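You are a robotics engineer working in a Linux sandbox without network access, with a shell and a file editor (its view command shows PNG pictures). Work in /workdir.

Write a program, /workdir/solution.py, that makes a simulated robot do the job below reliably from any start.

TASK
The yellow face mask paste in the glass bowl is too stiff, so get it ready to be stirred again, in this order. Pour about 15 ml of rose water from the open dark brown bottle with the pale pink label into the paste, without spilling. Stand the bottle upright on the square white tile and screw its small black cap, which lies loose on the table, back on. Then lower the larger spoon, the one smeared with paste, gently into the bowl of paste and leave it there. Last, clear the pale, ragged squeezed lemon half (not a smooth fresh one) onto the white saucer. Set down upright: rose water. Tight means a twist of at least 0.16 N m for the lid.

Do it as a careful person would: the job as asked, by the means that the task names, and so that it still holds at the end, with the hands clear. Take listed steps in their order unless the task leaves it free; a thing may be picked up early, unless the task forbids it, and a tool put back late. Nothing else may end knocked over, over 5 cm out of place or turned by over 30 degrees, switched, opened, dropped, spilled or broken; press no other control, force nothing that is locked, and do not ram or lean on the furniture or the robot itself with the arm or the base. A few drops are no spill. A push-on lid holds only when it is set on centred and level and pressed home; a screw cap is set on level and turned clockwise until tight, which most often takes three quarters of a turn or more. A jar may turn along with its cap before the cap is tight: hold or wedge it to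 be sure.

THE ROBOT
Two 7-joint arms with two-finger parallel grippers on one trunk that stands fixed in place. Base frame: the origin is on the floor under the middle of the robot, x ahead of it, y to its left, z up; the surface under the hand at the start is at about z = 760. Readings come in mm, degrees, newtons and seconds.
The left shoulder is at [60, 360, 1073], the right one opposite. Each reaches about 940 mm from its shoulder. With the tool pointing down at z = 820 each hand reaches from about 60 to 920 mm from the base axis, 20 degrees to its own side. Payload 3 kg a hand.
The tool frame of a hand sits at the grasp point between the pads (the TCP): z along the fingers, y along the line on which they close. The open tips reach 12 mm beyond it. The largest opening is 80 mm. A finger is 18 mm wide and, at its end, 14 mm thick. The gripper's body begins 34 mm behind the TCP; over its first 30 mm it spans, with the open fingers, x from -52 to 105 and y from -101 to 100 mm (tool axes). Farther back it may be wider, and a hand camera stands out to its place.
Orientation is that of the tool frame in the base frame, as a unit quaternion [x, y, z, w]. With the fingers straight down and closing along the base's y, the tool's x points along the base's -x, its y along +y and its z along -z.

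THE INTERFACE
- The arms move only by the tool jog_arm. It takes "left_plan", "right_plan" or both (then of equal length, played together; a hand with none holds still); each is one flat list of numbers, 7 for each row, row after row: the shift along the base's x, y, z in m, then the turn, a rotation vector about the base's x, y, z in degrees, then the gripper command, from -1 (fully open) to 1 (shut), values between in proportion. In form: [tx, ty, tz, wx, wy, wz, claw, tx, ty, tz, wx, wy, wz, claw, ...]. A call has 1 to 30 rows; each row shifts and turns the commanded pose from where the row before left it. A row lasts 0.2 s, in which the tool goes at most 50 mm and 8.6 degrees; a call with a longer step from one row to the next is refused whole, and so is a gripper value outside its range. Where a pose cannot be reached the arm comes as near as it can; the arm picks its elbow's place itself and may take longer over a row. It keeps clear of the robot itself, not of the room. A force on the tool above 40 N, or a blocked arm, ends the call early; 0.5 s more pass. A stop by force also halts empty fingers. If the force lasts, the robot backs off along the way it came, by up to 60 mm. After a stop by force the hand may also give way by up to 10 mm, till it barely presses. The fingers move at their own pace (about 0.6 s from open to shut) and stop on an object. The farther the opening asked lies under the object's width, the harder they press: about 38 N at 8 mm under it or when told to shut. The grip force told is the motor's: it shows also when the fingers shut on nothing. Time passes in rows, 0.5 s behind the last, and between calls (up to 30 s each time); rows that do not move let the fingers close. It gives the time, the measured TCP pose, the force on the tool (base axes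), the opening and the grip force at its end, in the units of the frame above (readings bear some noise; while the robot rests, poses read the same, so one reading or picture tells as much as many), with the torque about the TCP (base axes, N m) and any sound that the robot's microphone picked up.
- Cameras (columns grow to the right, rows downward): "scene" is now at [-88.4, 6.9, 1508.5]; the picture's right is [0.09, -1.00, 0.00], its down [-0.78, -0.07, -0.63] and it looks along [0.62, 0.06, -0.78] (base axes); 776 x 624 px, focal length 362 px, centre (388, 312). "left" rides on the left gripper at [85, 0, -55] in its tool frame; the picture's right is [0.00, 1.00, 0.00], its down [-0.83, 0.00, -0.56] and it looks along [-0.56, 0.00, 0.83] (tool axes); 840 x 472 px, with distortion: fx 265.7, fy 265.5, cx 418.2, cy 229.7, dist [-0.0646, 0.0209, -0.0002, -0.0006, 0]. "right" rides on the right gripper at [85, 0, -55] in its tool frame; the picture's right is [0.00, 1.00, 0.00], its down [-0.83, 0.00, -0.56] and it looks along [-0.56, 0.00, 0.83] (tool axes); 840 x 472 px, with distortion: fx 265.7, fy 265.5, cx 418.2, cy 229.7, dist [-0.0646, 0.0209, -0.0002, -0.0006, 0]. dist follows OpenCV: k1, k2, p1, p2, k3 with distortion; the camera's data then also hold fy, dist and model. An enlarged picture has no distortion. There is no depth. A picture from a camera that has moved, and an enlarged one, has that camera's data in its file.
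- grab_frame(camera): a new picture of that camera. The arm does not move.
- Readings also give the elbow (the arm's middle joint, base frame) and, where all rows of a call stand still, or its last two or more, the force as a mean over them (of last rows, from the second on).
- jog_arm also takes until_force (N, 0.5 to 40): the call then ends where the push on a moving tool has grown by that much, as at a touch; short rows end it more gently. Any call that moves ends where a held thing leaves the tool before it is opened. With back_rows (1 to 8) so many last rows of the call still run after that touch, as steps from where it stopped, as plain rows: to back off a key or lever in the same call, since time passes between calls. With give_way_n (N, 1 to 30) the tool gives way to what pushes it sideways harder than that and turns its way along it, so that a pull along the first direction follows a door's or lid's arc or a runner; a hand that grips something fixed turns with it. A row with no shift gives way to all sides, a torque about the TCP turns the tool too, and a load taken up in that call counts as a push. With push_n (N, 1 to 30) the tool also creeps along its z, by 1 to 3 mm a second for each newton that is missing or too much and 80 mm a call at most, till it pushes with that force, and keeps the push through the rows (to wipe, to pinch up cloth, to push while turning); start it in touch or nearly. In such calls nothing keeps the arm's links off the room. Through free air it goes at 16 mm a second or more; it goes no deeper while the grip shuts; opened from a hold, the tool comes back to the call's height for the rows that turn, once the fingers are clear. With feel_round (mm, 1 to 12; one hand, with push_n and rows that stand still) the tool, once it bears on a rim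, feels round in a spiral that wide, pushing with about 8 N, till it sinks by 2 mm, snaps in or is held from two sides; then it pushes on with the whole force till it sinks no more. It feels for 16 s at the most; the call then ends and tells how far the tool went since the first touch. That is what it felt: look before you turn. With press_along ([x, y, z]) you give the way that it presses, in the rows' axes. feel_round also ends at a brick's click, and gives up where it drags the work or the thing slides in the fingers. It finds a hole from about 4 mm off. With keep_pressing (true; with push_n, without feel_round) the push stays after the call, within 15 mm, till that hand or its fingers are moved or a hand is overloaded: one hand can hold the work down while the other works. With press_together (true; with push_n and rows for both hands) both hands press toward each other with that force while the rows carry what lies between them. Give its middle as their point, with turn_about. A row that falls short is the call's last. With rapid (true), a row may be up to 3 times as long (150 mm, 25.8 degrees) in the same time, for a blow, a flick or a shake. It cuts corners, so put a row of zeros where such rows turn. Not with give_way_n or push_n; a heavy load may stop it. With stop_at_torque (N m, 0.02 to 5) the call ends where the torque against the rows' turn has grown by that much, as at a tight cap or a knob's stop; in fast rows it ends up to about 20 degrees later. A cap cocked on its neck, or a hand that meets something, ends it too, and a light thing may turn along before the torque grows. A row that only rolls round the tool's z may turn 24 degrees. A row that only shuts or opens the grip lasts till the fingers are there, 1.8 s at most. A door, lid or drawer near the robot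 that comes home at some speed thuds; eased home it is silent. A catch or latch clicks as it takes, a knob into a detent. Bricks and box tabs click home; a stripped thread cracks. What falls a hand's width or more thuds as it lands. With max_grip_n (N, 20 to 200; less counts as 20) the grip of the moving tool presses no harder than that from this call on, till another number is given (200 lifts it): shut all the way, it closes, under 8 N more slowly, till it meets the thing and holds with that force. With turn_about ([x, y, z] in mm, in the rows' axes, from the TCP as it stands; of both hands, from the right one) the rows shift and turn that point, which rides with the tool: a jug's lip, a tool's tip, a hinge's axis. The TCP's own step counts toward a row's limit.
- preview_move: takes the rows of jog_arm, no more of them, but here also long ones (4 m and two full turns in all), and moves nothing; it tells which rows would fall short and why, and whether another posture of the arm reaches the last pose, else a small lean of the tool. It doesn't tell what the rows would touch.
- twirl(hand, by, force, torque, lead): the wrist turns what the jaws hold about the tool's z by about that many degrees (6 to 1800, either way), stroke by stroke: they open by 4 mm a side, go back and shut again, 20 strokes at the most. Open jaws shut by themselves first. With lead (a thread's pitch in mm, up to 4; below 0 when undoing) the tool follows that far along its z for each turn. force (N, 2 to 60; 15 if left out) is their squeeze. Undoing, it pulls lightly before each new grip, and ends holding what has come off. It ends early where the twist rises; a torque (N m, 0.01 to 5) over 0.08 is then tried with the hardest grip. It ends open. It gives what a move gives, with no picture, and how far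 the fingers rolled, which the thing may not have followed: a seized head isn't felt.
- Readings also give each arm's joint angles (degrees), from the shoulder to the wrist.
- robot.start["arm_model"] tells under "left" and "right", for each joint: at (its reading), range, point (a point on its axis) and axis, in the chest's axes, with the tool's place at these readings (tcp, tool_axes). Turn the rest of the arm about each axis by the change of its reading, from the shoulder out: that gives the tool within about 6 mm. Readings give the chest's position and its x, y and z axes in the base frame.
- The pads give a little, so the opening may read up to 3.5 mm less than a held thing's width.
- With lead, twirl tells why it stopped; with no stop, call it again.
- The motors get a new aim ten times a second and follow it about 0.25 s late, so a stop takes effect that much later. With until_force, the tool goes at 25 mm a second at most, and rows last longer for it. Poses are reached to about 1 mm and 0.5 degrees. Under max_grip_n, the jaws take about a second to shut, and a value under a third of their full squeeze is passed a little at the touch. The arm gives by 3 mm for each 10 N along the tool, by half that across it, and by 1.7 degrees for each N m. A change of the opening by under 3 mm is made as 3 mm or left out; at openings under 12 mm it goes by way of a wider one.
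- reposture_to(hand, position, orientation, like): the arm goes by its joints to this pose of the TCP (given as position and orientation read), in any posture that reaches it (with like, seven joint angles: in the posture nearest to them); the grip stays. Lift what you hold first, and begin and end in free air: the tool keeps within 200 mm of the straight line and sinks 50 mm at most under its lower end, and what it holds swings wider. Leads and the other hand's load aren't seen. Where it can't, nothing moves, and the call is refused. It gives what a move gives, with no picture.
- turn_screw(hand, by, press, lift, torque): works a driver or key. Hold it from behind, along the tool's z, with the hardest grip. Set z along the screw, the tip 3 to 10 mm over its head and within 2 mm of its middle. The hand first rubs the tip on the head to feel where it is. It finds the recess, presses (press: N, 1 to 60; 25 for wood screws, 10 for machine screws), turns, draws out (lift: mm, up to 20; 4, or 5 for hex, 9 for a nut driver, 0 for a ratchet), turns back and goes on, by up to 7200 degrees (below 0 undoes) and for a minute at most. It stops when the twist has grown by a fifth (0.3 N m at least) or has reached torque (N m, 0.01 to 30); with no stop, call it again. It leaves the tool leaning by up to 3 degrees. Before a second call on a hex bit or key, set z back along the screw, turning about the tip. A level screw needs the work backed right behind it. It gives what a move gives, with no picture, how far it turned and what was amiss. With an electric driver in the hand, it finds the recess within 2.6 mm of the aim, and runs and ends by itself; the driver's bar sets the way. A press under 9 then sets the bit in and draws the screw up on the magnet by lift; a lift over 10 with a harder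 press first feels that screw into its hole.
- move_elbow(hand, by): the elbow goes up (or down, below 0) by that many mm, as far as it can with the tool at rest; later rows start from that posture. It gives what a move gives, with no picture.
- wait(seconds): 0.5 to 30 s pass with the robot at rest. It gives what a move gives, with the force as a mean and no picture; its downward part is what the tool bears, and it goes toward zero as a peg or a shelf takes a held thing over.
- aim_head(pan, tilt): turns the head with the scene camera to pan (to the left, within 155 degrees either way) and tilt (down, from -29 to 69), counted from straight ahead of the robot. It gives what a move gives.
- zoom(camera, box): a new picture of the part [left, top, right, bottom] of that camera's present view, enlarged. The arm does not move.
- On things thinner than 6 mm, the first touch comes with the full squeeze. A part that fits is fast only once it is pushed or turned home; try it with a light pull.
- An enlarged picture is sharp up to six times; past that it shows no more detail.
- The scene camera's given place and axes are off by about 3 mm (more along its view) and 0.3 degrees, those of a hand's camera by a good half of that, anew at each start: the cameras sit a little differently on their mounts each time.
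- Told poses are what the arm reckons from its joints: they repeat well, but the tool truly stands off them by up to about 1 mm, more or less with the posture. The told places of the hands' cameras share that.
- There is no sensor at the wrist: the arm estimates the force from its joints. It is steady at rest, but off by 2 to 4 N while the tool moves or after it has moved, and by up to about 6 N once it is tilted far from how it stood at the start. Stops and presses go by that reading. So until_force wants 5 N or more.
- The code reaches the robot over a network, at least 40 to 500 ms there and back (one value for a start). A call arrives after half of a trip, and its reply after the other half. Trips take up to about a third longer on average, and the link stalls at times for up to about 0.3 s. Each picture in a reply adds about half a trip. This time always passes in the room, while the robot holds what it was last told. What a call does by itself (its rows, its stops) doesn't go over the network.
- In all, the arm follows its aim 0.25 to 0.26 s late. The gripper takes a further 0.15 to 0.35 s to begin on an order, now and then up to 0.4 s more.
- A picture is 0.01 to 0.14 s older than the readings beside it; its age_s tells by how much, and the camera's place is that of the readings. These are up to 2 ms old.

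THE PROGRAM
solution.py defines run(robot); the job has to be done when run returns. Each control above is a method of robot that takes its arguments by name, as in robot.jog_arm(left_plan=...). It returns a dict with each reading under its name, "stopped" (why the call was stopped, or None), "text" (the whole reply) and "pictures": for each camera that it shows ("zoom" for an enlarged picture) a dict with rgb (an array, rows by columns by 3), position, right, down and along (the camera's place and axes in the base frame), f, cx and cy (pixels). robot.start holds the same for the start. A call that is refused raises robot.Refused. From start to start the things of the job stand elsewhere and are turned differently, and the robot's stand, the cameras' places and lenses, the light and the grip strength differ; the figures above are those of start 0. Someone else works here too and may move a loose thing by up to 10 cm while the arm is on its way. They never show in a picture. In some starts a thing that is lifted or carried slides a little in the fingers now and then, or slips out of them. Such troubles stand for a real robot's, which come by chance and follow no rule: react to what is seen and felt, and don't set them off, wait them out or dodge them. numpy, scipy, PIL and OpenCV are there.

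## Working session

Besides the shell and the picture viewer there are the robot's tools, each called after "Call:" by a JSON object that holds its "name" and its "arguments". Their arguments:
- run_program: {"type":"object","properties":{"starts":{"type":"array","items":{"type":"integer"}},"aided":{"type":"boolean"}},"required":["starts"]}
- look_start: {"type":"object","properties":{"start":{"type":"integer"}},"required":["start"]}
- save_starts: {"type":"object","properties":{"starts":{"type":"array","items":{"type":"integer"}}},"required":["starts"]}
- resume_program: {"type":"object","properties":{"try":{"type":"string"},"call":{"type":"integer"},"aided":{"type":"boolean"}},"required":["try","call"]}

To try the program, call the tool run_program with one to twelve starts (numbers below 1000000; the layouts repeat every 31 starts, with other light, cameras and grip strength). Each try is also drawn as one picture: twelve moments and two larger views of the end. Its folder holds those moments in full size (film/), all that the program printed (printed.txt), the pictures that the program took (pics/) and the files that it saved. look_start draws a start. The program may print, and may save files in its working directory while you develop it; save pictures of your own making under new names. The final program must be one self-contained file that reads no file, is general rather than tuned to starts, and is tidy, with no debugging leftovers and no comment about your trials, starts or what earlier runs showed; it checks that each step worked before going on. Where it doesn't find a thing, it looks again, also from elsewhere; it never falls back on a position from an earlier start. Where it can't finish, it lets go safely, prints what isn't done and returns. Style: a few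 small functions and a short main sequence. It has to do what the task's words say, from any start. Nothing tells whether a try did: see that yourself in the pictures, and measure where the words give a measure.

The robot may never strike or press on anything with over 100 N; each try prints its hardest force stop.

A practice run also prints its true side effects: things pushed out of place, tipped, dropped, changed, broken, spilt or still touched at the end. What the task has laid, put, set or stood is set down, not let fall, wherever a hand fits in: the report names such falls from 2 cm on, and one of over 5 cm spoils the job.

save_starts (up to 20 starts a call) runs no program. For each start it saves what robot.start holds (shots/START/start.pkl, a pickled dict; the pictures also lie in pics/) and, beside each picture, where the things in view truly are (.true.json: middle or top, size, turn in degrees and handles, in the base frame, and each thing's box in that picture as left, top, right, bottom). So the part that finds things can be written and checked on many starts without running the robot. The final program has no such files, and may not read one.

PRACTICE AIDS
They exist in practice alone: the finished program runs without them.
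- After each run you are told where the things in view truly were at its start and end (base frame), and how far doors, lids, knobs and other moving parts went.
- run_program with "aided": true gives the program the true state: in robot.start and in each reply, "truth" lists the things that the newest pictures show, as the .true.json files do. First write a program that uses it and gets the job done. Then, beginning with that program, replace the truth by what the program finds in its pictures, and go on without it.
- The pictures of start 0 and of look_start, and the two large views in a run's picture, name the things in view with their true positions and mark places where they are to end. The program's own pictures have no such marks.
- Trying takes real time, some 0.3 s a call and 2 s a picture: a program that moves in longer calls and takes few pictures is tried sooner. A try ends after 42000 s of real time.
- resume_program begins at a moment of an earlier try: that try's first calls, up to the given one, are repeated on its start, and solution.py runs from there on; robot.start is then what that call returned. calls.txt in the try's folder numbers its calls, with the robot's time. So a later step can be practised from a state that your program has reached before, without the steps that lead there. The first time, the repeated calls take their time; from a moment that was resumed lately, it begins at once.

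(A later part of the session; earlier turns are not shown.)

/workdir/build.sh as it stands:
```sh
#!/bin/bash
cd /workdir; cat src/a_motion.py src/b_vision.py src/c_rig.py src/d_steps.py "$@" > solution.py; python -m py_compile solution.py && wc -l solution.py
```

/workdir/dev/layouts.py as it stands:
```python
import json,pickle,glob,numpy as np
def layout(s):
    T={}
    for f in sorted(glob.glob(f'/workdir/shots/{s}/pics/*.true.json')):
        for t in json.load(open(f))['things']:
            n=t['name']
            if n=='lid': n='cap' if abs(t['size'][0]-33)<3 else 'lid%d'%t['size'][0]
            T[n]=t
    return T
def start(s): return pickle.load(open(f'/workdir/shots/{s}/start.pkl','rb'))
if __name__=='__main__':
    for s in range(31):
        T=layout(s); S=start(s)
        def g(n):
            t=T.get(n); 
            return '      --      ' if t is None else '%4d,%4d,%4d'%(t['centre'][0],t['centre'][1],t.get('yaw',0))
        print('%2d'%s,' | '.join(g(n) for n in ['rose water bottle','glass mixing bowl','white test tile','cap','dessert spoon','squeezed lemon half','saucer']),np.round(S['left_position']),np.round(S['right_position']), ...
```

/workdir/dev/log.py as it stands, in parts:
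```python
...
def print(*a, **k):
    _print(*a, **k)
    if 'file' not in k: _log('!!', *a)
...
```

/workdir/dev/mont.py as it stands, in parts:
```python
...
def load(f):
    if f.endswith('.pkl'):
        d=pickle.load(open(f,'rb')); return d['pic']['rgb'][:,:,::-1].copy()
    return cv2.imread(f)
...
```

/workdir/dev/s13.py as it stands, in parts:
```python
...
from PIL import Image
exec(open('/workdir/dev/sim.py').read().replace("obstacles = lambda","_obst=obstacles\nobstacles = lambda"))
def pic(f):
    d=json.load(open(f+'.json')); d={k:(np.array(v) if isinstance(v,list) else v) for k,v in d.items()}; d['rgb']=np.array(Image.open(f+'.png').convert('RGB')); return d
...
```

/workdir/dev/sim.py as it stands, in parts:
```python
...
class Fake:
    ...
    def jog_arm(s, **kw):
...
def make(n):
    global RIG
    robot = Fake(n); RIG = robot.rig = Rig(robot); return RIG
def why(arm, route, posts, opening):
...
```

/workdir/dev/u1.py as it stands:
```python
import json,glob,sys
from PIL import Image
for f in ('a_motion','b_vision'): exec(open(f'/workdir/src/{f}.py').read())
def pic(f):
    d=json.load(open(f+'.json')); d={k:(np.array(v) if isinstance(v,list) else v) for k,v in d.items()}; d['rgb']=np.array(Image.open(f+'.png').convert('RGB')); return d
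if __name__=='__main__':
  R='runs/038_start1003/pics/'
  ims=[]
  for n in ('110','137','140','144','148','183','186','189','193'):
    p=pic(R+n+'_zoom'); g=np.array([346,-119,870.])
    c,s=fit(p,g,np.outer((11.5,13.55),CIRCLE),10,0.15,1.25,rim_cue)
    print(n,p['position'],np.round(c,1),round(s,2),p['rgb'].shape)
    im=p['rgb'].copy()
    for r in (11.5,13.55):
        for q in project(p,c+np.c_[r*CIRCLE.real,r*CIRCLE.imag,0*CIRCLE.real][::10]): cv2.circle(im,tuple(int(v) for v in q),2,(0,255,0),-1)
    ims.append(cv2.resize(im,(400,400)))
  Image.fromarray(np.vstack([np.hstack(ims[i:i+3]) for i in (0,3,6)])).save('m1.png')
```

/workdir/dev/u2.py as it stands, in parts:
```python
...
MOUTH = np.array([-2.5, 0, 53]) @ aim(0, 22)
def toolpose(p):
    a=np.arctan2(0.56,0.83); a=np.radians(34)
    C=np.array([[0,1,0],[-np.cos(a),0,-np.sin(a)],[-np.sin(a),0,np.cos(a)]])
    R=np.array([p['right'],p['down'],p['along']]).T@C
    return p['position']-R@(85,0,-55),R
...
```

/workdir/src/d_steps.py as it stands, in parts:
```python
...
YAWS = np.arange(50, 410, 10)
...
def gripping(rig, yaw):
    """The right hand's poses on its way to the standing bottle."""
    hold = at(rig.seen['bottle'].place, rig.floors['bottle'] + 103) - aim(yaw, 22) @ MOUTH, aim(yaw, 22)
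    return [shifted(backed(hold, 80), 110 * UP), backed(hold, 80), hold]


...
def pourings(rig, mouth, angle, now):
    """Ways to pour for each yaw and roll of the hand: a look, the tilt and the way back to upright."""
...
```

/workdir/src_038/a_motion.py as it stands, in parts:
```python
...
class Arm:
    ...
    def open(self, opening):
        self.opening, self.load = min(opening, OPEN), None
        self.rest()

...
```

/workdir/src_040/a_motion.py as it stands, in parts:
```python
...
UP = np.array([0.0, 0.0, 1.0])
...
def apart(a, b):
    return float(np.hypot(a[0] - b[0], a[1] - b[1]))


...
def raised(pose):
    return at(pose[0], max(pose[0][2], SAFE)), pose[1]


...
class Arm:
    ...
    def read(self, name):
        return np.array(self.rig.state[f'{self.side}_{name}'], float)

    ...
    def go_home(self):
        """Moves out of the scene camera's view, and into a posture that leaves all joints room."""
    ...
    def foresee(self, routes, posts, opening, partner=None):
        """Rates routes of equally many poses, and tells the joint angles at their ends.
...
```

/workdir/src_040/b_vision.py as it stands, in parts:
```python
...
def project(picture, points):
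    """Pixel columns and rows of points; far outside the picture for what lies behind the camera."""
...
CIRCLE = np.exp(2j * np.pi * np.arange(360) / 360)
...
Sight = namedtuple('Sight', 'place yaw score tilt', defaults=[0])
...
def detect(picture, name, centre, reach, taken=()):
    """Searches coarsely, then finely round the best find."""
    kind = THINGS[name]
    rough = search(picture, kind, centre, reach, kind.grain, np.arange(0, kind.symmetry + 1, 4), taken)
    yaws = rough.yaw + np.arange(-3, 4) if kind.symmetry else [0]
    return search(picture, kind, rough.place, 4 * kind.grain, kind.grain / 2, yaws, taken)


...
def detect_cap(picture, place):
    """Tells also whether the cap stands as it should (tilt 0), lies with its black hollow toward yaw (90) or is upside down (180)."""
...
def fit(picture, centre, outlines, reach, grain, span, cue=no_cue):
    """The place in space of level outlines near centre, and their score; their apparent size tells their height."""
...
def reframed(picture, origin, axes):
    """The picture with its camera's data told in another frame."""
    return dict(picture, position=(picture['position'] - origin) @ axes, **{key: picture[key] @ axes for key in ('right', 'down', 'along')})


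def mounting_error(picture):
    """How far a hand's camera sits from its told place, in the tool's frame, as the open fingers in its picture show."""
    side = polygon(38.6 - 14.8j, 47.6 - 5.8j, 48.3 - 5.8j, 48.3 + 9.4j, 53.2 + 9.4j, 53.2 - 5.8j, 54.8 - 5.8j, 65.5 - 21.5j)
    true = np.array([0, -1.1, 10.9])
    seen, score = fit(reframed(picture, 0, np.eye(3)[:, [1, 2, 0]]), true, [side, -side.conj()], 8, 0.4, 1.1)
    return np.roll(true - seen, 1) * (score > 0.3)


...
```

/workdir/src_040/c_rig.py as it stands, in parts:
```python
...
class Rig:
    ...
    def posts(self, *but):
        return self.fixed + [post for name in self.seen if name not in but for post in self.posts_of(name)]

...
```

View /workdir/runs/040_start1025/film.png

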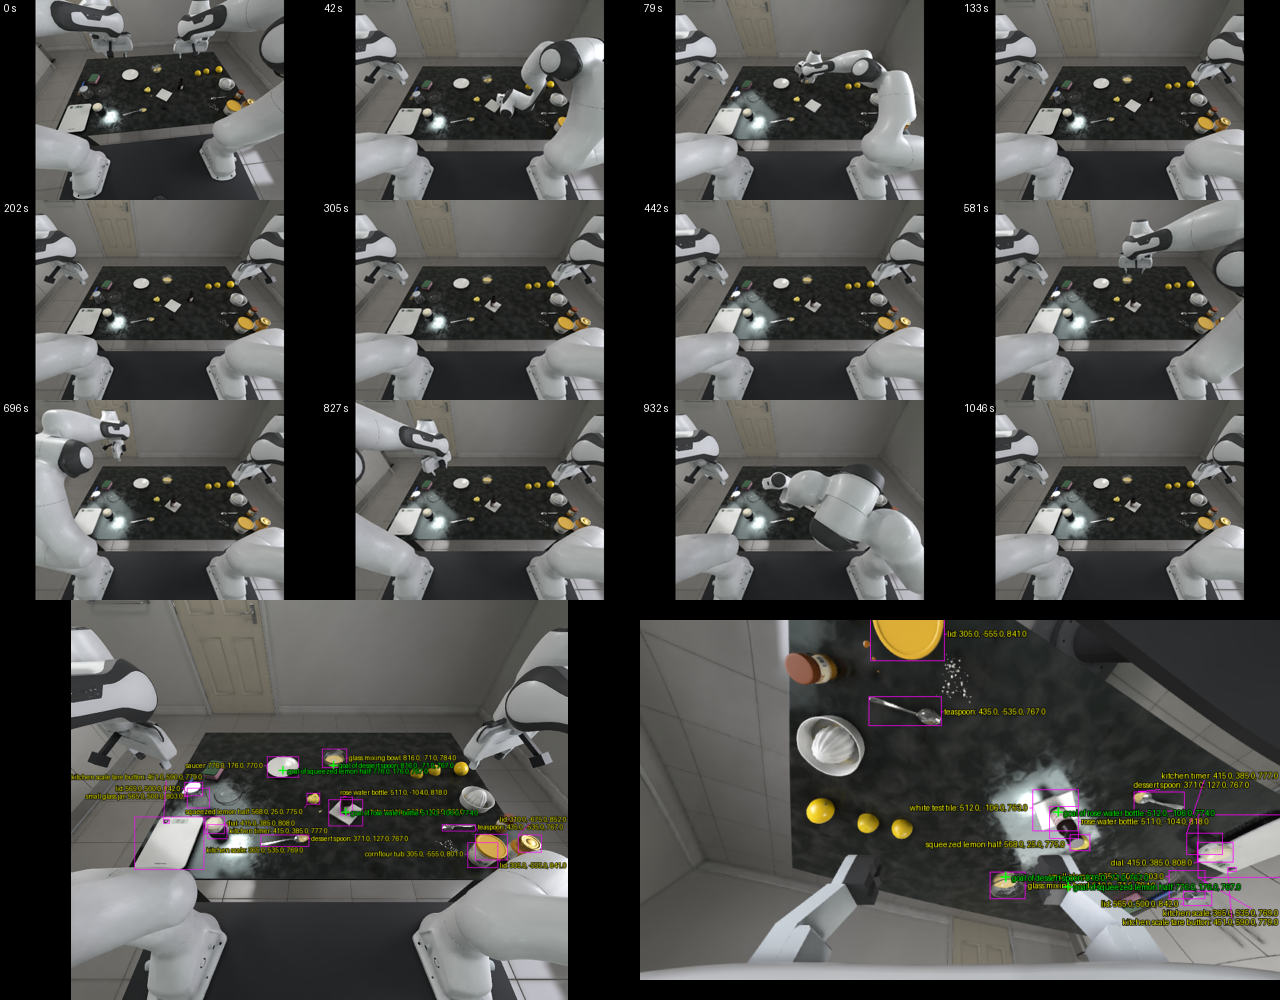

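```bash
cd /workdir; awk '$1>170 && $1<330{printf "%s:%s%s ", $1,$2,substr($4,1,1)}' runs/040_start1025/calls.txt; echo; ls runs/040_start1025/pics | grep png | awk -F_ '$1>215 && $1<400' | sed 's/.png//' | tr '\n' ' '; echo; awk '$1<50{printf "%s:%s%s ", $1,$2,substr($4,1,1)}' runs/040_start1049/calls.txt; echo; ls runs/040_start1049/pics | grep png | head -30| sed 's/.png//' | tr '\n' ' '; cat dev/sim.py
```

```text
171:245.4j 172:245.6g 173:245.9z 174:248.5j 175:248.6g 176:248.8z 177:254.8w 178:254.9g 179:255.1z 180:256.6z 181:256.8z 182:258.4p 183:262.3j 184:262.4g 185:262.6z 186:265.1j 187:270.2j 188:271.6j 189:271.8g 190:271.9z 191:274.2j 192:276.0j 193:277.2j 194:277.3g 195:277.5z 196:278.7j 197:285.4j 198:286.5a 199:286.7g 200:286.8z 201:290.4z 202:291.2z 203:292.6z 204:293.1z 205:293.7z 206:294.2z 207:294.7z 208:295.1z 209:298.2z 210:299.0z 211:304.9p 212:310.2j 213:310.3g 214:310.4z 215:312.5j 216:312.6g 217:312.8z 218:315.2j 219:315.3g 220:315.5z 221:317.9j 222:319.8j 223:319.9g 224:320.1z 225:326.2p 226:333.2j 227:335.8j 228:335.9g 229:336.1z 230:338.9j 231:339.0g 232:339.2z 233:342.2j 234:343.7j 235:345.7j 236:345.9p 237:348.7j 238:352.1j 239:352.2g 240:352.4z 241:354.1j 242:357.1j 243:358.3j 244:358.4g 245:358.6z 246:377.4j 247:378.6j 248:378.7g 249:378.9z 250:381.5j 251:381.6g 252:381.8z 253:383.7j 254:384.6j 255:385.8j 256:387.6j 257:388.8j 258:389.6j 259:390.8j 260:392.6j 261:393.8j 262:394.6j 263:395.4j 264:397.2j 265:398.0j 266:398.8j 267:399.6j 268:401.4j 269:402.2j 270:403.0j 271:409.7j 272:410.9j 273:412.1j 274:417.1j 275:418.2a 276:418.4g 277:418.5z 278:422.0z 279:432.2z 280:433.8z 281:435.6z 282:437.0z 283:437.4z 284:437.9z 285:438.4z 286:438.9z 287:439.2z 288:442.3z 289:443.1z 290:443.3p 291:446.5j 292:446.6g 293:446.8z 294:447.1z 295:449.2j 296:452.4j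 297:452.5p 298:457.1j 299:457.2g 300:457.4z 301:457.7z 302:459.1z 303:460.4z 304:461.8z 305:463.6j 306:468.2j 307:468.4p 308:471.8j 309:471.9g 310:472.0z 311:472.4z 312:473.6z 313:474.9z 314:476.9j 315:480.3j 316:480.4p 317:484.4j 318:484.5g 319:484.6z 320:484.9z 321:486.2z 322:488.2j 323:492.1j 324:492.2p 325:494.8j 326:494.9g 327:495.0z 328:495.3z 329:496.6z 
216_zoom 221_right 222_zoom 226_right 227_zoom 232_scene 233_zoom 234_zoom 235_zoom 236_zoom 237_zoom 238_zoom 239_zoom 240_zoom 241_zoom 242_zoom 243_zoom 247_right 248_zoom 250_right 251_zoom 253_right 254_zoom 257_right 258_zoom 263_left 264_zoom 266_left 267_zoom 275_right 276_zoom 280_right 281_zoom 285_right 286_zoom 288_right 289_zoom 314_scene 315_zoom 316_zoom 317_zoom 318_zoom 319_zoom 320_zoom 321_zoom 322_zoom 323_zoom 324_zoom 325_zoom 326_zoom 328_zoom 331_right 332_zoom 333_zoom 338_left 339_zoom 340_zoom 341_zoom 342_zoom 343_zoom 349_right 350_zoom 351_zoom 352_zoom 353_zoom 358_left 359_zoom 360_zoom 361_zoom 367_right 368_zoom 369_zoom 370_zoom 375_left 376_zoom 377_zoom 378_zoom 379_zoom 392_scene 393_zoom 394_zoom 395_zoom 396_zoom 397_zoom 398_zoom 399_zoom 
1:3.0j 2:6.2j 3:7.2j 4:10.2j 5:11.5a 6:11.8g 7:12.2z 8:16.2z 9:17.2z 10:19.0z 11:19.8z 12:20.6z 13:21.4z 14:22.1z 15:22.9z 16:23.5z 17:26.5z 18:27.5z 19:28.0g 20:28.4g 21:34.1j 22:35.1j 23:36.1j 24:37.2j 25:38.2j 26:39.1j 27:40.1j 28:41.2j 29:42.5a 30:42.8g 31:43.2z 32:46.8z 33:47.7z 34:49.4z 35:50.1z 36:50.8z 37:51.6z 38:52.4z 39:53.2z 40:53.8z 41:57.1z 42:58.1z 43:63.6j 44:64.6j 45:65.6j 46:66.6j 47:67.6j 48:68.5j 49:69.5j 
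000_left 000_right 000_scene 008_scene 009_zoom 010_zoom 011_zoom 013_zoom 014_zoom 015_zoom 016_zoom 017_zoom 018_zoom 020_zoom 021_zoom 022_zoom 023_left 025_right 037_scene 038_zoom 039_zoom 040_zoom 041_zoom 043_zoom 044_zoom 045_zoom 046_zoom 047_zoom 048_zoom 049_zoom """Offline kinematic stand-in: runs the steps with true places, to check the planning on all layouts."""
import sys, time; sys.path.insert(0, '/workdir/dev')
from layouts import layout, start
for f in ('a_motion', 'b_vision', 'c_rig', 'd_steps'):
    exec(compile(open(f'/workdir/src/{f}.py').read(), f'/workdir/src/{f}.py', 'exec'))
np.set_printoptions(precision=1, suppress=True, linewidth=200)
mounting_error = lambda p: np.zeros(3)
def world(n, rng=None):
    T = layout(n); c = np.array(T['squeezed lemon half']['centre'][:2]) - (178, 115)
    W = {k: [at(T[v]['centre'], TABLE), T[v].get('yaw', 0)] for k, v in dict(bottle='rose water bottle', bowl='glass mixing bowl', tile='white test tile', spoon='dessert spoon', lemon='squeezed lemon half', saucer='saucer').items()}
    W['cap'] = [at(c, TABLE), 0]; W['spoon'][0] += 61 * heading(W['spoon'][1]); W['empty bowl'] = [at(c + (185, 465), TABLE), 0]
    clutter = [(c[0] + x, c[1] + y, r, 760 + h) for x, y, r, h in [(45, -445, 15, 14), (-85, -465, 56, 96), (35, -595, 32, 86), (-80, -585, 45, 105), (170, -560, 74, 85), (345, -365, 40, 45), (210, -570, 42, 57), (25, 475, 41, 55), (175, 590, 44, 95)]]
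    return W, clutter
class Refused(Exception): pass
class Fake:
    Refused = Refused
    def __init__(s, n):
        s.start = start(n); s.rig = None; s.t = 0; s.W, s.clutter = world(n); s.held = {}; s.depth = 50; s.log = []
    def jog_arm(s, **kw):
        out = {'stopped': None, 'text': ''}
        for side in ('left', 'right'):
            if side + '_plan' not in kw: continue
            a = getattr(s.rig, side); rows = np.reshape(kw[side + '_plan'], (-1, 7)); assert len(rows) <= 30
            p, R = a.pose; q = a.joints[None]; p0, R0 = a.forward(q)[:2]; dp = p - p0[0]; dR = R0[0].T @ R
            for r in rows:
                assert np.linalg.norm(r[:3]) <= 0.05 and np.linalg.norm(r[3:6]) <= 8.6
                p = p + 1000 * r[:3]; R = spin(r[3:6], 1) @ R
                q, miss = a.solve(q, (p - dp)[None], (R @ dR.T)[None]); s.t += 0.2
            if miss[0] > 1:
                p1, R1 = a.forward(q)[:2]; p, R = p1[0] + dp, R1[0] @ dR
            w = (1 - rows[-1, 6]) * 40
            if w < 1:
                if side not in s.held:
                    d = {k: apart(v[0] - (96 * heading(v[1]) if k == 'spoon' else 0), p) for k, v in s.W.items() if k in ('bottle', 'cap', 'spoon', 'lemon') and not (k == 'bottle' and side == 'left' and p[2] > 850) and not (k == 'cap' and side == 'right' and 0)}
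                    k = min(d, key=d.get); s.held[side] = k, (s.W[k][0] - p) @ R, heading(s.W[k][1]) @ R
                k, rel, h = s.held[side]; s.W[k] = [p + R @ rel, bearing(R @ h)]; w = dict(bottle=42, cap=32, spoon=9, lemon=41)[k]
            else: s.held.pop(side, None)
            out.update({side + '_position': p, side + '_orientation': Rotation.from_matrix(R).as_quat(), side + '_joint angles': np.degrees(q[0]), side + '_width': w})
        s.t += 0.8; out['t'] = s.t
        return out
    def preview_move(s, **kw): return {'text': ''}
    def wait(s, **kw): return {}
    def aim_head(s, **kw): return {}
    def reposture_to(s, hand, position, orientation, like):
        a = getattr(s.rig, hand); q = np.radians(like)[None]; R = Rotation.from_quat(orientation).as_matrix()
        for _ in range(10): q, miss = a.solve(q, np.array(position)[None], R[None])
        s.log.append('REPOSTURE ' + hand)
        return {hand + '_joint angles': np.degrees(q[0]), hand + '_position': position, hand + '_orientation': orientation, 'stopped': None, 'text': ''}
def _inspect(self, name, camera, place):
    p, yaw = self.robot.W[name]
    return Sight(at(p, self.floors[name]), yaw, 0.9) if apart(p, place) < 25 else Sight(place, 0, 0)
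Rig.inspect = _inspect
Rig.scan = lambda self, name, camera, centre, reach, picture=None: _inspect(self, name, camera, self.robot.W[name][0])
Rig.zoom = Rig.frame = Rig.photo = lambda self, *a, **k: {'rgb': 0}
search = lambda *a: Sight(0, 0, 1)
reframed = lambda *a: None
obstacles = lambda pictures, known: list(RIG.robot.clutter)
_choose = Rig.choose
def _ch(self, options, posts, opening, *a, **k):
    t = time.process_time(); who = sys._getframe(1).f_code.co_qualname.replace('.<locals>', '')
    try: o = _choose(self, options, posts, opening, *a, **k)
    except Trouble:
        self.robot.log.append(f'{who}:NONE'); raise
    r = o.arm.foresee([o.route], posts, opening)[0][0]
    self.robot.log.append('%s:%s%.2f' % (who, o.arm.side[0], r)); self.robot.cpu = max(getattr(self.robot, 'cpu', 0), time.process_time() - t); self.robot.last = o
    return o
Rig.choose = _ch
def make(n):
    global RIG
    robot = Fake(n); RIG = robot.rig = Rig(robot); return RIG
def why(arm, route, posts, opening):
    q = arm.joints[None]; p, r = arm.forward(q)[:2]
    others, their = arm.other.body(arm.other.joints[None], arm.other.width); worst = (9,)
    for i, pose in enumerate(arm.way(route[0]) + route[1:]):
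        shift = pose[0] - p; turn = Rotation.from_matrix(pose[1] @ r.mT).as_rotvec()
        count = int(max(np.linalg.norm(shift) / 50, np.linalg.norm(turn) / 0.25)) + 1
        for _ in range(count):
            p, r = p + shift / count, Rotation.from_rotvec(turn / count).as_matrix() @ r
            q, miss = arm.solve(q, p, r); c, rad = arm.body(q, opening)
            free = np.minimum(q - arm.limits[:, 0], arm.limits[:, 1] - q)[0]
            pad = rad + 20 * (rad > 40); gaps = np.linalg.norm(c[:, :, None] - others, axis=3) - pad - pad[:, None]
            terms = {'j%d' % (free.argmin() + 1): np.degrees(free.min()) / 20, 'stretch': np.degrees(q[0, 3] - 0.7) / 20, 'miss': 1.5 - miss[0] / 2, 'room': room(c, rad, posts)[0] / 20, 'other': gaps.min() / 10}
            k = min(terms, key=terms.get)
            if terms[k] < worst[0]: worst = (round(float(terms[k]), 2), k, i - 4, np.degrees(q[0]).round(), p[0].round())
        if worst[0] < -0.3: break
    return worst
def find_ring(rig, guess, radii, cue=0):
    return at(rig.robot.W['bottle'][0], guess[2]) if len(radii) == 2 else np.array(guess, float)
def press_cap(rig, mouth, top):
    rig.left.move(shifted(rig.left.pose, -12 * UP)); return True
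def liquid_depth(picture): return RIG.robot.depth
_tb = tilt_bottle
def tilt_bottle(rig, mouth, angle):
    _tb(rig, mouth, angle); o = rig.robot.last; rig.robot.log.append('yaw%.0f/c%.1f' % (bearing(o.route[0][1][:, 2]), o.cost)); rig.robot.depth = (angle - 56.9) * 2.6
def stroke_(rig, start, angle, f=stroke):
    f(rig, start, angle); rig.robot.W['cap'][0] = rig.robot.W['bottle'][0] + 90 * UP; return 0.3
stroke = stroke_
Rig.confirm = lambda *a: None
```

```bash
cd /workdir && cat > /tmp/w.py <<'E'
exec(open('dev/u2.py').read().split("if __name__=='__main__':\n  D")[0])
run='runs/040_start1025'; s=pic(run+'/pics/000_right'); e=mounting_error(reframed(s,*toolpose(s))); print(e)
ims=[]
for n,dz in (('258',0),('276',23),('281',12),('286',10),('289',9)):
    p=pic(run+'/pics/'+n+'_zoom'); pos,R=toolpose(p); p['position']=p['position']+R@e
    if not dz: m,sc=fit(p,pos+R@MOUTH,np.outer((11.5,13.55),CIRCLE),10,0.15,1.25,rim_cue); c=m; r=13.55
    else: c,sc=fit(p,m+dz*UP,np.outer((16.2,),CIRCLE),10,0.15,1.25); r=16.2
    print(n,np.round(pos,1),np.round(c,1),np.round(c-m,1),round(sc,2))
    im=(255*(p['rgb']/255.)**0.7).astype(np.uint8)
    for q in project(p,c+np.c_[r*CIRCLE.real,r*CIRCLE.imag,0*CIRCLE.real][::10]): cv2.circle(im,tuple(int(v) for v in q),2,(0,255,0),-1)
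    ims.append(cv2.resize(im,(560,316)))
ims.append(cv2.resize(pic(run+'/pics/316_zoom')['rgb'],(560,316)))
Image.fromarray(np.vstack([np.hstack(ims[i:i+3]) for i in (0,3)])).save('m1.png')
E
python /tmp/w.py
```

```text
[2.11819447 0.12152145 0.85326639]
258 [ 510.6 -102.5  817.9] [ 512.6 -103.3  871. ] [0. 0. 0.] 0.75
276 [ 510.4 -102.4  817.9] [ 513.3 -101.6  893.3] [ 0.6  1.8 22.4] 0.86
281 [ 510.4 -102.4  817.9] [ 510.9 -103.4  890. ] [-1.7 -0.1 19.1] 0.51
286 [ 511.9 -101.7  818.2] [ 515.2 -102.7  877.2] [2.6 0.7 6.3] 0.84
289 [ 510.1 -102.3  817.9] [ 512.9 -103.5  876.8] [ 0.3 -0.1  5.9] 0.86
```

View /workdir/m1.png

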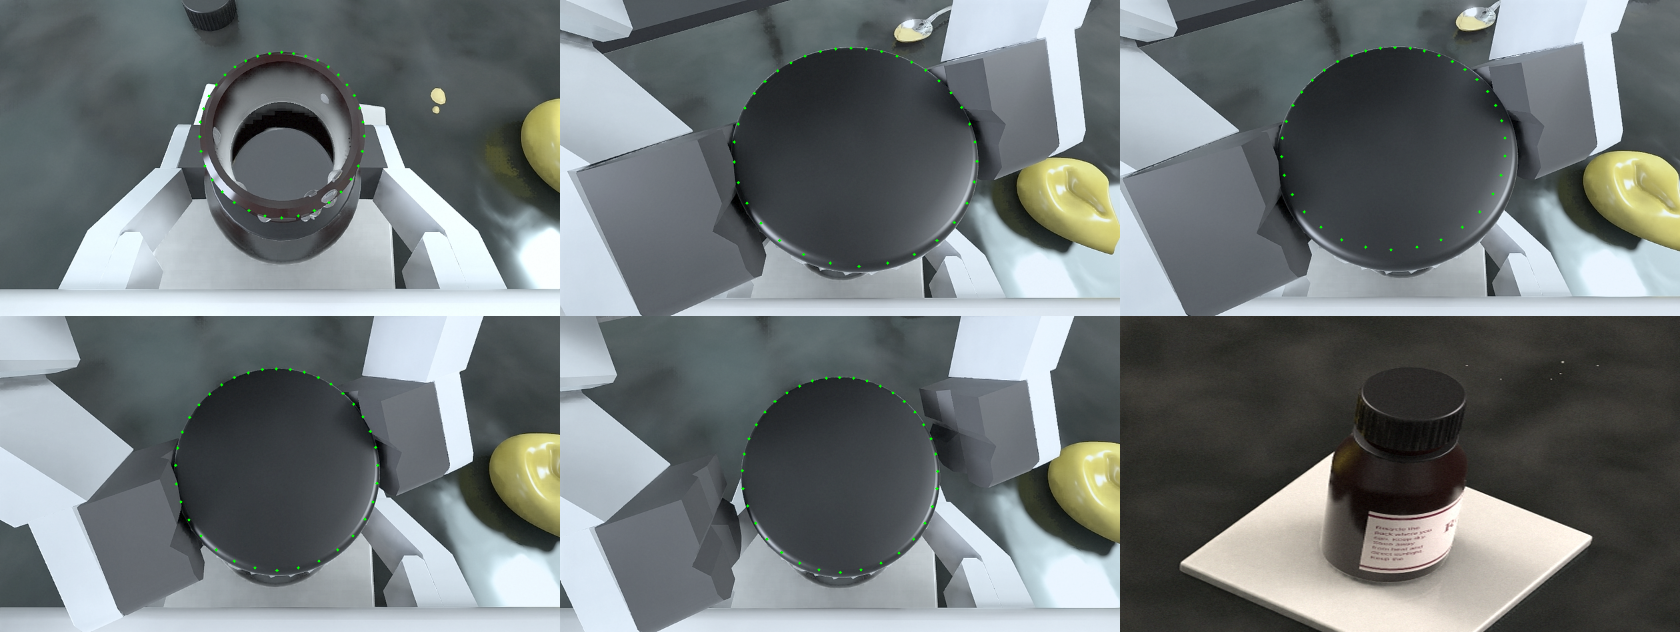

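```bash
cd /workdir && cat > /tmp/peek.py <<'E'


def run(robot):
    print(robot.start['text'][:1800])
E
./build.sh /tmp/peek.py; cat > dev/u10.py <<'E'
import pickle,json,glob
from PIL import Image
exec(open('/workdir/dev/sim.py').read().replace("obstacles = lambda","_obst=obstacles\nobstacles = lambda").replace("search = lambda *a: Sight(0, 0, 1)",""))
def pic(f):
    d=json.load(open(f+'.json')); d={k:(np.array(v) if isinstance(v,list) else v) for k,v in d.items()}; d['rgb']=np.array(Image.open(f+'.png').convert('RGB')); return d
R='runs/040_start1049/pics/'
rig=make(26); W=rig.robot.W
for a in rig.arms: a.go_home()
whole=pic(R+'008_scene'); big=dict(pic(R+'009_zoom'),whole=whole)
for n in '010 011 013 014 015 016 017 018 020 021 022'.split():
    p=dict(pic(R+n+'_zoom'),whole=whole); h,w=p['rgb'].shape[:2]
    ray=p['along']+p['right']*(w/2-p['cx'])/p['f']+p['down']*(h/2-p['cy'])/p['f']; c=p['position']+ray*(775-p['position'][2])/ray[2]
    name=min(W,key=lambda k:apart(W[k][0],c))
    s=detect_cap(p,W[name][0]) if name=='cap' else detect(p,name,W[name][0],25)
    print(n,c,name,W[name][0],s)
for k,(p,y) in W.items(): rig.seen[k]=Sight(p,y,1)
P=[whole,pic(R+'023_left'),pic(R+'025_right')]
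rig.fixed=_obst(P,rig.posts()); print(len(rig.fixed),[tuple(np.round(p).astype(int).tolist()) for p in rig.fixed if -330<p[1]<420])
E
python dev/u10.py
```

```text
1305 solution.py
010 [ 691.  -128.7  775. ] bottle [ 638. -123.  760.] Sight(place=array([ 649.5, -122.1,  760. ]), yaw=0, score=0.8184118270874023, tilt=0)
011 [485.7  14.3 775. ] cap [490.  10. 760.] Sight(place=array([496.8,  11.8, 760. ]), yaw=np.float64(-180.0), score=0.8082340955734253, tilt=0)
013 [877.6  43.1 775. ] bowl [852.  36. 760.] Sight(place=array([866. ,  39.3, 760. ]), yaw=0, score=0.8566969633102417, tilt=0)
014 [690.9 491.5 775. ] empty bowl [675. 475. 760.] Sight(place=array([682.3, 483.1, 760. ]), yaw=0, score=0.576461136341095, tilt=0)
015 [ 803.4 -370.5  775. ] tile [ 540. -251.  760.] Sight(place=array([ 319.8, -471.2,  760. ]), yaw=np.int64(-3), score=0.0, tilt=0)
016 [859.  353.5 775. ] saucer [923. 356. 760.] Sight(place=array([931.8, 362.9, 760. ]), yaw=0, score=0.6933423280715942, tilt=0)
017 [ 820.8 -455.9  775. ] tile [ 540. -251.  760.] Sight(place=array([ 319.8, -471.2,  760. ]), yaw=np.int64(-3), score=0.0, tilt=0)
018 [ 534.6 -248.2  775. ] tile [ 540. -251.  760.] Sight(place=array([ 549.5, -252.4,  760. ]), yaw=np.int64(40), score=0.9421258568763733, tilt=0)
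020 [924.1 364.8 775. ] saucer [923. 356. 760.] Sight(place=array([934. , 363.2, 760. ]), yaw=0, score=0.9288859367370605, tilt=0)
021 [466.4 234.1 775. ] spoon [485.8 230.1 760. ] Sight(place=array([494.3, 234.7, 760. ]), yaw=np.int64(289), score=0.6012607216835022, tilt=0)
022 [680.3 135.4 775. ] lemon [668. 125. 760.] Sight(place=array([680., 132., 760.]), yaw=0, score=1.0, tilt=0)
540 [(800, -320, 10, 815), (820, -320, 10, 815), (840, -320, 10, 805), (860, -320, 10, 795), (1140, 280, 10, 865), (1140, 300, 10, 865), (1140, 320, 10, 865), (1140, 340, 10, 865), (1140, 380, 10, 865), (1140, 400, 10, 865), (1160, -320, 10, 865), (1160, -300, 10, 865), (1160, -280, 10, 865), (1160, -260, 10, 865), (1160, -240, 10, 865), (1160, -220, 10, 865), (1160, -200, 10, 865), (1160, -180, 10, 865), (1160, -160, 10, 865), (1160, -140, 10, 865), (1160, -120, 10, 865), (1160, -100, 10, 865), (1160, -80, 10, 865), (1160, -60, 10, 865), (1160, -40, 10, 865), (1160, -20, 10, 865), (1160, 0, 10, 865), (1160, 20, 10, 865), (1160, 40, 10, 865), (1160, 60, 10, 865), (1160, 80, 10, 865), (1160, 100, 10, 865), (1160, 120, 10, 865), (1160, 140, 10, 865), (1160, 160, 10, 865), (1160, 180, 10, 865), (1160, 200, 10, 865), (1160, 220, 10, 865), (1160, 240, 10, 865), (1160, 260, 10, 865), (1160, 280, 10, 865), (1160, 300, 10, 865), (1160, 320, 10, 865), (1160, 340, 10, 865), (1160, 360, 10, 865), (1160, 380, 10, 865), (1160, 400, 10, 865), (1180, -320, 10, 865), (1180, -300, 10, 865), (1180, -280, 10, 865), (1180, -260, 10, 865), (1180, -240, 10, 865), (1180, -220, 10, 865), (1180, -200, 10, 865), (1180, -180, 10, 865), (1180, -160, 10, 865), (1180, -140, 10, 865), (1180, -120, 10, 865), (1180, -100, 10, 865), (1180, -80, 10, 865), (1180, -60, 10, 865), (1180, -40, 10, 865), (1180, -20, 10, 865), (1180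, 0, 10, 865), (1180, 20, 10, 865), (1180, 40, 10, 865), (1180, 60, 10, 865), (1180, 80, 10, 865), (1180, 100, 10, 865), (1180, 120, 10, 865), (1180, 140, 10, 865), (1180, 160, 10, 865), (1180, 180, 10, 865), (1180, 200, 10, 865), (1180, 220, 10, 865), (1180, 240, 10, 865), (1180, 260, 10, 865), (1180, 280, 10, 865), (1180, 300, 10, 865), (1180, 320, 10, 865), (1180, 340, 10, 865), (1180, 360, 10, 865), (1180, 380, 10, 865), (1180, 400, 10, 865)]
```

Call:
{"name": "resume_program", "arguments": {"try": "040_start1025", "call": 253}}

```text
start 1025: the program ran to its end; ended at 384 s after 0 calls; force stops 0; side effects: rose water is still touched; picture: runs/041_start1025/film.png
truly, at the start (base frame, mm): rose water bottle middle [569.0, -248.0, 811.0], turned 38.0 degrees; glass mixing bowl middle [816.0, -71.0, 784.0], turned 4.0 degrees; white test tile middle [512.0, -106.0, 763.0], turned 52.0 degrees; dessert spoon middle [371.0, 127.0, 767.0], turned -82.0 degrees; squeezed lemon half middle [568.0, 25.0, 775.0]; saucer middle [776.0, 176.0, 770.0], turned -129.0 degrees; lid middle [390.0, -90.0, 770.0], turned 90.0 degrees; fresh lemon half middle [735.0, -455.0, 774.0]; empty glass bowl middle [575.0, 375.0, 784.0], turned 90.0 degrees; dial middle [415.0, 385.0, 808.0], turned to 0.0 degrees (shut 0.0, open 355.0); teaspoon middle [435.0, -535.0, 767.0], turned 98.0 degrees; kitchen timer middle [415.0, 385.0, 777.0], turned 70.0 degrees; lid middle [565.0, 500.0, 842.0], turned 90.0 degrees
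truly, at the end (base frame, mm): rose water bottle middle [512.0, -104.0, 819.0], turned 15.0 degrees; glass mixing bowl middle [816.0, -71.0, 784.0], turned 4.0 degrees; white test tile middle [512.0, -106.0, 763.0], turned 52.0 degrees; dessert spoon middle [371.0, 127.0, 767.0], turned -82.0 degrees; squeezed lemon half middle [568.0, 25.0, 775.0]; saucer middle [776.0, 176.0, 770.0], turned -129.0 degrees; lid middle [512.0, -105.0, 867.0], turned 90.0 degrees; fresh lemon half middle [735.0, -455.0, 774.0]; teaspoon middle [435.0, -535.0, 767.0], turned 98.0 degrees
truly, parts that move: dial turns from 0 (shut) to 355 (open) degrees: 0 at the start, 0 to 0 on the way, 0 at the end; kitchen scale tare button slides from 0 (shut) to 2 (open) mm: -0 at the start, -0 to -0 on the way, -0 at the end
t: 383.7
left_position: [519.1, -99.4, 872.0]
left_orientation: [0.903, 0.082, 0.419, -0.039]
left_wrist_force: [1.1, -0.2, 2.7]
left_torque: [-0.36, 0.3, 0.16]
left_width: 43.9
left_gripper_force: 0.0
left_joint angles: [41.3, 30.8, 11.8, 112.6, -85.5, 47.7, -50.7]
left_elbow: [221.9, 195.0, 1302.9]
right_position: [509.6, -103.2, 817.4]
right_orientation: [0.215, 0.8, 0.145, -0.542]
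right_wrist_force: [1.8, 0.9, 0.3]
right_torque: [0.47, -0.04, 0.08]
right_width: 41.5
right_gripper_force: 22.4
right_joint angles: [20.4, 48.5, -7.6, 93.9, 44.7, 99.2, 22.8]
right_elbow: [336.1, -269.1, 1221.1]
left joints allow a turn about the tool's z of: [150.0, -170.0]
chest position: [0.0, 0.0, 1073.0]
chest axes: [[1.0, 0.0, 0.0001], [0.0, 1.0, -0.0001], [-0.0001, 0.0001, 1.0]]
head pan, tilt: [-0.1, 48.0]
```

```bash
cd /workdir && cat > /tmp/peek.py <<'E'


def run(robot):
    def show(tag, o):
        keys = ('t:', 'left_', 'right_', 'chest', 'head', 'left joints')
        print(tag, o['t'], o['left_position'], o['left_wrist_force'], o['left_width'], o['right_position'], o['right_wrist_force'], [l for l in o['text'].split('\n') if not l.startswith(keys)])
    show('start', robot.start)
    still = [0, 0, 0, 0, 0, 0, 1]
    show('feel', robot.jog_arm(left_plan=still * 12, push_n=7, press_along=[0, 0, -1], feel_round=3))
    show('ease', robot.jog_arm(left_plan=still * 3, push_n=1, press_along=[0, 0, -1]))
    still = [0, 0, 0, 0, 0, 0, -0.1]
    show('open', robot.jog_arm(left_plan=still))
    show('rest', robot.jog_arm(left_plan=still))
    for i in range(3):
        show('turn', robot.jog_arm(left_plan=[0, 0, 0, 0, 0, 6.67, -0.1]))
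E
./build.sh /tmp/peek.py; cat > dev/u11.py <<'E'
exec(open('/workdir/dev/sim.py').read())
rig=make(26); W=rig.robot.W
for a in rig.arms: a.go_home()
for k,(p,y) in W.items(): rig.seen[k]=Sight(p+(12,3,0),y,1)
rig.fixed=rig.robot.clutter
O=pourings(rig,MOUTH,86,0); r=rig.right.foresee([o.route for o in O],rig.posts('bottle'),42)[0]; K=list(product(YAWS,range(-60,61,20)))
for i in np.argsort(-r)[:10]: print(K[i],round(r[i],2),why(rig.right,O[i].route,rig.posts('bottle'),42))
for y in YAWS:
    g=gripping(rig,y); a=rig.right.foresee([g],rig.posts('bottle'),80)[0][0]
    if a>-0.5:
        o=pourings(rig,MOUTH,86,y); i=np.argmax(r-[x.cost for x in o]); print(y,round(a,2),K[i],why(rig.right,[*g,raised(g[-1]),*o[i].route],rig.posts('bottle'),80))
E
python dev/u11.py
```

```text
1316 solution.py
(np.int64(360), 60) 0.45 (0.45, 'room', 4, array([  18.,   78.,   25.,   53.,   -7.,   -1., -125.]), array([831., 101., 850.]))
(np.int64(370), 60) 0.45 (0.45, 'room', 4, array([   9.,   77.,   39.,   60.,    1.,    3., -151.]), array([821.,  94., 850.]))
(np.int64(400), -60) 0.36 (0.32, 'j7', 8, array([  15.,   61.,   10.,   76.,  -14.,  -14., -203.]), array([848., -11., 900.]))
(np.int64(350), 40) 0.24 (0.24, 'stretch', 5, array([  14.,   77.,   31.,   45.,    5.,   32., -129.]), array([819.,  95., 847.]))
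(np.int64(380), -60) 0.18 (0.19, 'j6', 8, array([  56.,   71.,  -50.,   83.,  -13.,  -29., -120.]), array([808.,  18., 910.]))
(np.int64(360), 40) 0.18 (0.18, 'stretch', 5, array([  13.,   77.,   33.,   44.,    9.,   40., -141.]), array([810.,  86., 847.]))
(np.int64(380), 60) 0.18 (0.18, 'j6', 8, array([  38.,   61.,  -12.,   82.,   14.,  -29., -178.]), array([808.,  18., 910.]))
(np.int64(350), 60) 0.1 (0.1, 'stretch', 4, array([  22.,   84.,   21.,   42.,  -10.,   -0., -106.]), array([841., 107., 850.]))
(np.int64(390), -60) 0.07 (0.07, 'j6', 8, array([  30.,   61.,  -11.,   81.,  -17.,  -32., -159.]), array([812.,   9., 910.]))
(np.int64(370), 40) -0.23 (-0.23, 'stretch', 5, array([  14.,   80.,   31.,   35.,   13.,   52., -150.]), array([803.,  76., 847.]))
80 0.35 (np.int64(360), 60) (-186.74, 'miss', 5, array([ 64.,  85., -82.,  57.,  81.,  62., 119.]), array([804.,  39., 910.]))
90 0.86 (np.int64(360), 60) (-188.13, 'miss', 5, array([ 64.,  85., -81.,  57.,  80.,  62., 119.]), array([804.,  39., 910.]))
100 1.0 (np.int64(360), 60) (-188.33, 'miss', 5, array([ 63.,  85., -81.,  56.,  80.,  63., 119.]), array([804.,  39., 910.]))
110 1.0 (np.int64(360), 60) (-188.45, 'miss', 5, array([ 63.,  86., -82.,  56.,  80.,  63., 119.]), array([804.,  39., 910.]))
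120 1.0 (np.int64(360), 60) (-189.57, 'miss', 5, array([ 63.,  85., -81.,  56.,  79.,  63., 119.]), array([804.,  39., 910.]))
130 0.57 (np.int64(360), 60) (-189.52, 'miss', 5, array([ 63.,  85., -82.,  55.,  80.,  64., 119.]), array([804.,  39., 910.]))
270 -0.37 (np.int64(360), 60) (-0.37, 'stretch', 2, array([ 46.,  81.,  -9.,  33., -41., 114., -50.]), array([650., -48., 840.]))
280 1.0 (np.int64(360), 60) (-0.33, 'room', 8, array([  13.,   81.,   31.,   50.,  -33.,    1., -107.]), array([831., 101., 850.]))
290 1.0 (np.int64(360), 60) (-0.33, 'room', 8, array([  14.,   81.,   31.,   51.,  -32.,    1., -108.]), array([831., 101., 850.]))
300 1.0 (np.int64(360), 60) (-0.33, 'room', 8, array([  14.,   81.,   31.,   51.,  -32.,    1., -108.]), array([831., 101., 850.]))
310 1.0 (np.int64(360), 60) (-0.33, 'room', 8, array([  14.,   81.,   30.,   51.,  -31.,    1., -108.]), array([831., 101., 850.]))
320 1.0 (np.int64(360), 60) (-0.33, 'room', 8, array([  14.,   81.,   31.,   51.,  -31.,    1., -108.]), array([831., 101., 850.]))
330 1.0 (np.int64(360), 60) (-0.33, 'room', 8, array([  14.,   81.,   31.,   51.,  -31.,    1., -108.]), array([831., 101., 850.]))
340 1.0 (np.int64(360), 60) (-0.33, 'room', 8, array([  14.,   81.,   30.,   51.,  -31.,    1., -108.]), array([831., 101., 850.]))
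350 1.0 (np.int64(360), 60) (-0.33, 'room', 8, array([  14.,   81.,   30.,   51.,  -31.,    1., -108.]), array([831., 101., 850.]))
360 0.55 (np.int64(360), 60) (-0.33, 'room', 8, array([  14.,   80.,   30.,   51.,  -30.,    1., -109.]), array([831., 101., 850.]))
```

Call:
{"name": "resume_program", "arguments": {"try": "040_start1025", "call": 245}}

```text
start 1025: the program ran to its end; ended at 383 s after 7 calls; force stops 0; side effects: rose water is still touched; picture: runs/042_start1025/film.png
truly, at the start (base frame, mm): rose water bottle middle [569.0, -248.0, 811.0], turned 38.0 degrees; glass mixing bowl middle [816.0, -71.0, 784.0], turned 4.0 degrees; white test tile middle [512.0, -106.0, 763.0], turned 52.0 degrees; dessert spoon middle [371.0, 127.0, 767.0], turned -82.0 degrees; squeezed lemon half middle [568.0, 25.0, 775.0]; saucer middle [776.0, 176.0, 770.0], turned -129.0 degrees; lid middle [390.0, -90.0, 770.0], turned 90.0 degrees; fresh lemon half middle [735.0, -455.0, 774.0]; empty glass bowl middle [575.0, 375.0, 784.0], turned 90.0 degrees; dial middle [415.0, 385.0, 808.0], turned to 0.0 degrees (shut 0.0, open 355.0); teaspoon middle [435.0, -535.0, 767.0], turned 98.0 degrees; kitchen timer middle [415.0, 385.0, 777.0], turned 70.0 degrees; lid middle [565.0, 500.0, 842.0], turned 90.0 degrees
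truly, at the end (base frame, mm): rose water bottle middle [512.0, -104.0, 819.0], turned 15.0 degrees; glass mixing bowl middle [816.0, -71.0, 784.0], turned 4.0 degrees; white test tile middle [512.0, -106.0, 763.0], turned 52.0 degrees; dessert spoon middle [371.0, 127.0, 767.0], turned -82.0 degrees; squeezed lemon half middle [568.0, 25.0, 775.0]; saucer middle [776.0, 176.0, 770.0], turned -129.0 degrees; lid middle [514.0, -105.0, 867.0], turned 91.0 degrees; fresh lemon half middle [735.0, -455.0, 774.0]; teaspoon middle [435.0, -535.0, 767.0], turned 98.0 degrees
truly, parts that move: dial turns from 0 (shut) to 355 (open) degrees: 0 at the start, 0 to 0 on the way, 0 at the end; kitchen scale tare button slides from 0 (shut) to 2 (open) mm: -0 at the start, -0 to -0 on the way, -0 at the end
start 358.6 [511.4, -104.9, 888.3] [1.1, 0.3, 2.3] 31.6 [509.8, -103.2, 817.2] [1.2, 0.2, -0.1] ['1.25 times; it has an f, cx and cy of its own']
feel 376.8 [515.4, -105.0, 874.0] [-5.8, 0.4, 10.6] 32.0 [511.2, -103.0, 817.7] [6.2, 0.6, -1.5] ['the left tool went since the first touch: [3.8, -0.1, 0.4]']
ease 378.1 [515.6, -104.8, 874.1] [-3.3, -1.6, 0.1] 31.6 [511.4, -102.9, 817.8] [6.0, 0.9, -1.3] []
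open 379.9 [514.1, -105.2, 874.1] [2.7, -0.5, 1.2] 43.9 [509.8, -103.2, 817.5] [1.0, -1.1, 0.5] []
rest 380.8 [514.0, -105.3, 874.0] [2.6, -0.5, 1.1] 43.9 [509.8, -103.2, 817.5] [0.9, -1.1, 0.7] []
turn 381.6 [519.5, -102.6, 874.6] [3.0, -0.1, 1.7] 43.9 [509.8, -103.2, 817.5] [1.3, -1.2, 0.3] []
turn 382.4 [520.2, -102.7, 875.1] [2.1, 1.9, 2.0] 43.9 [509.8, -103.2, 817.5] [1.0, -0.8, 0.0] []
turn 383.2 [519.5, -102.7, 874.7] [2.5, 0.7, 2.2] 43.9 [509.8, -103.1, 817.5] [0.7, -0.9, 1.0] []
```

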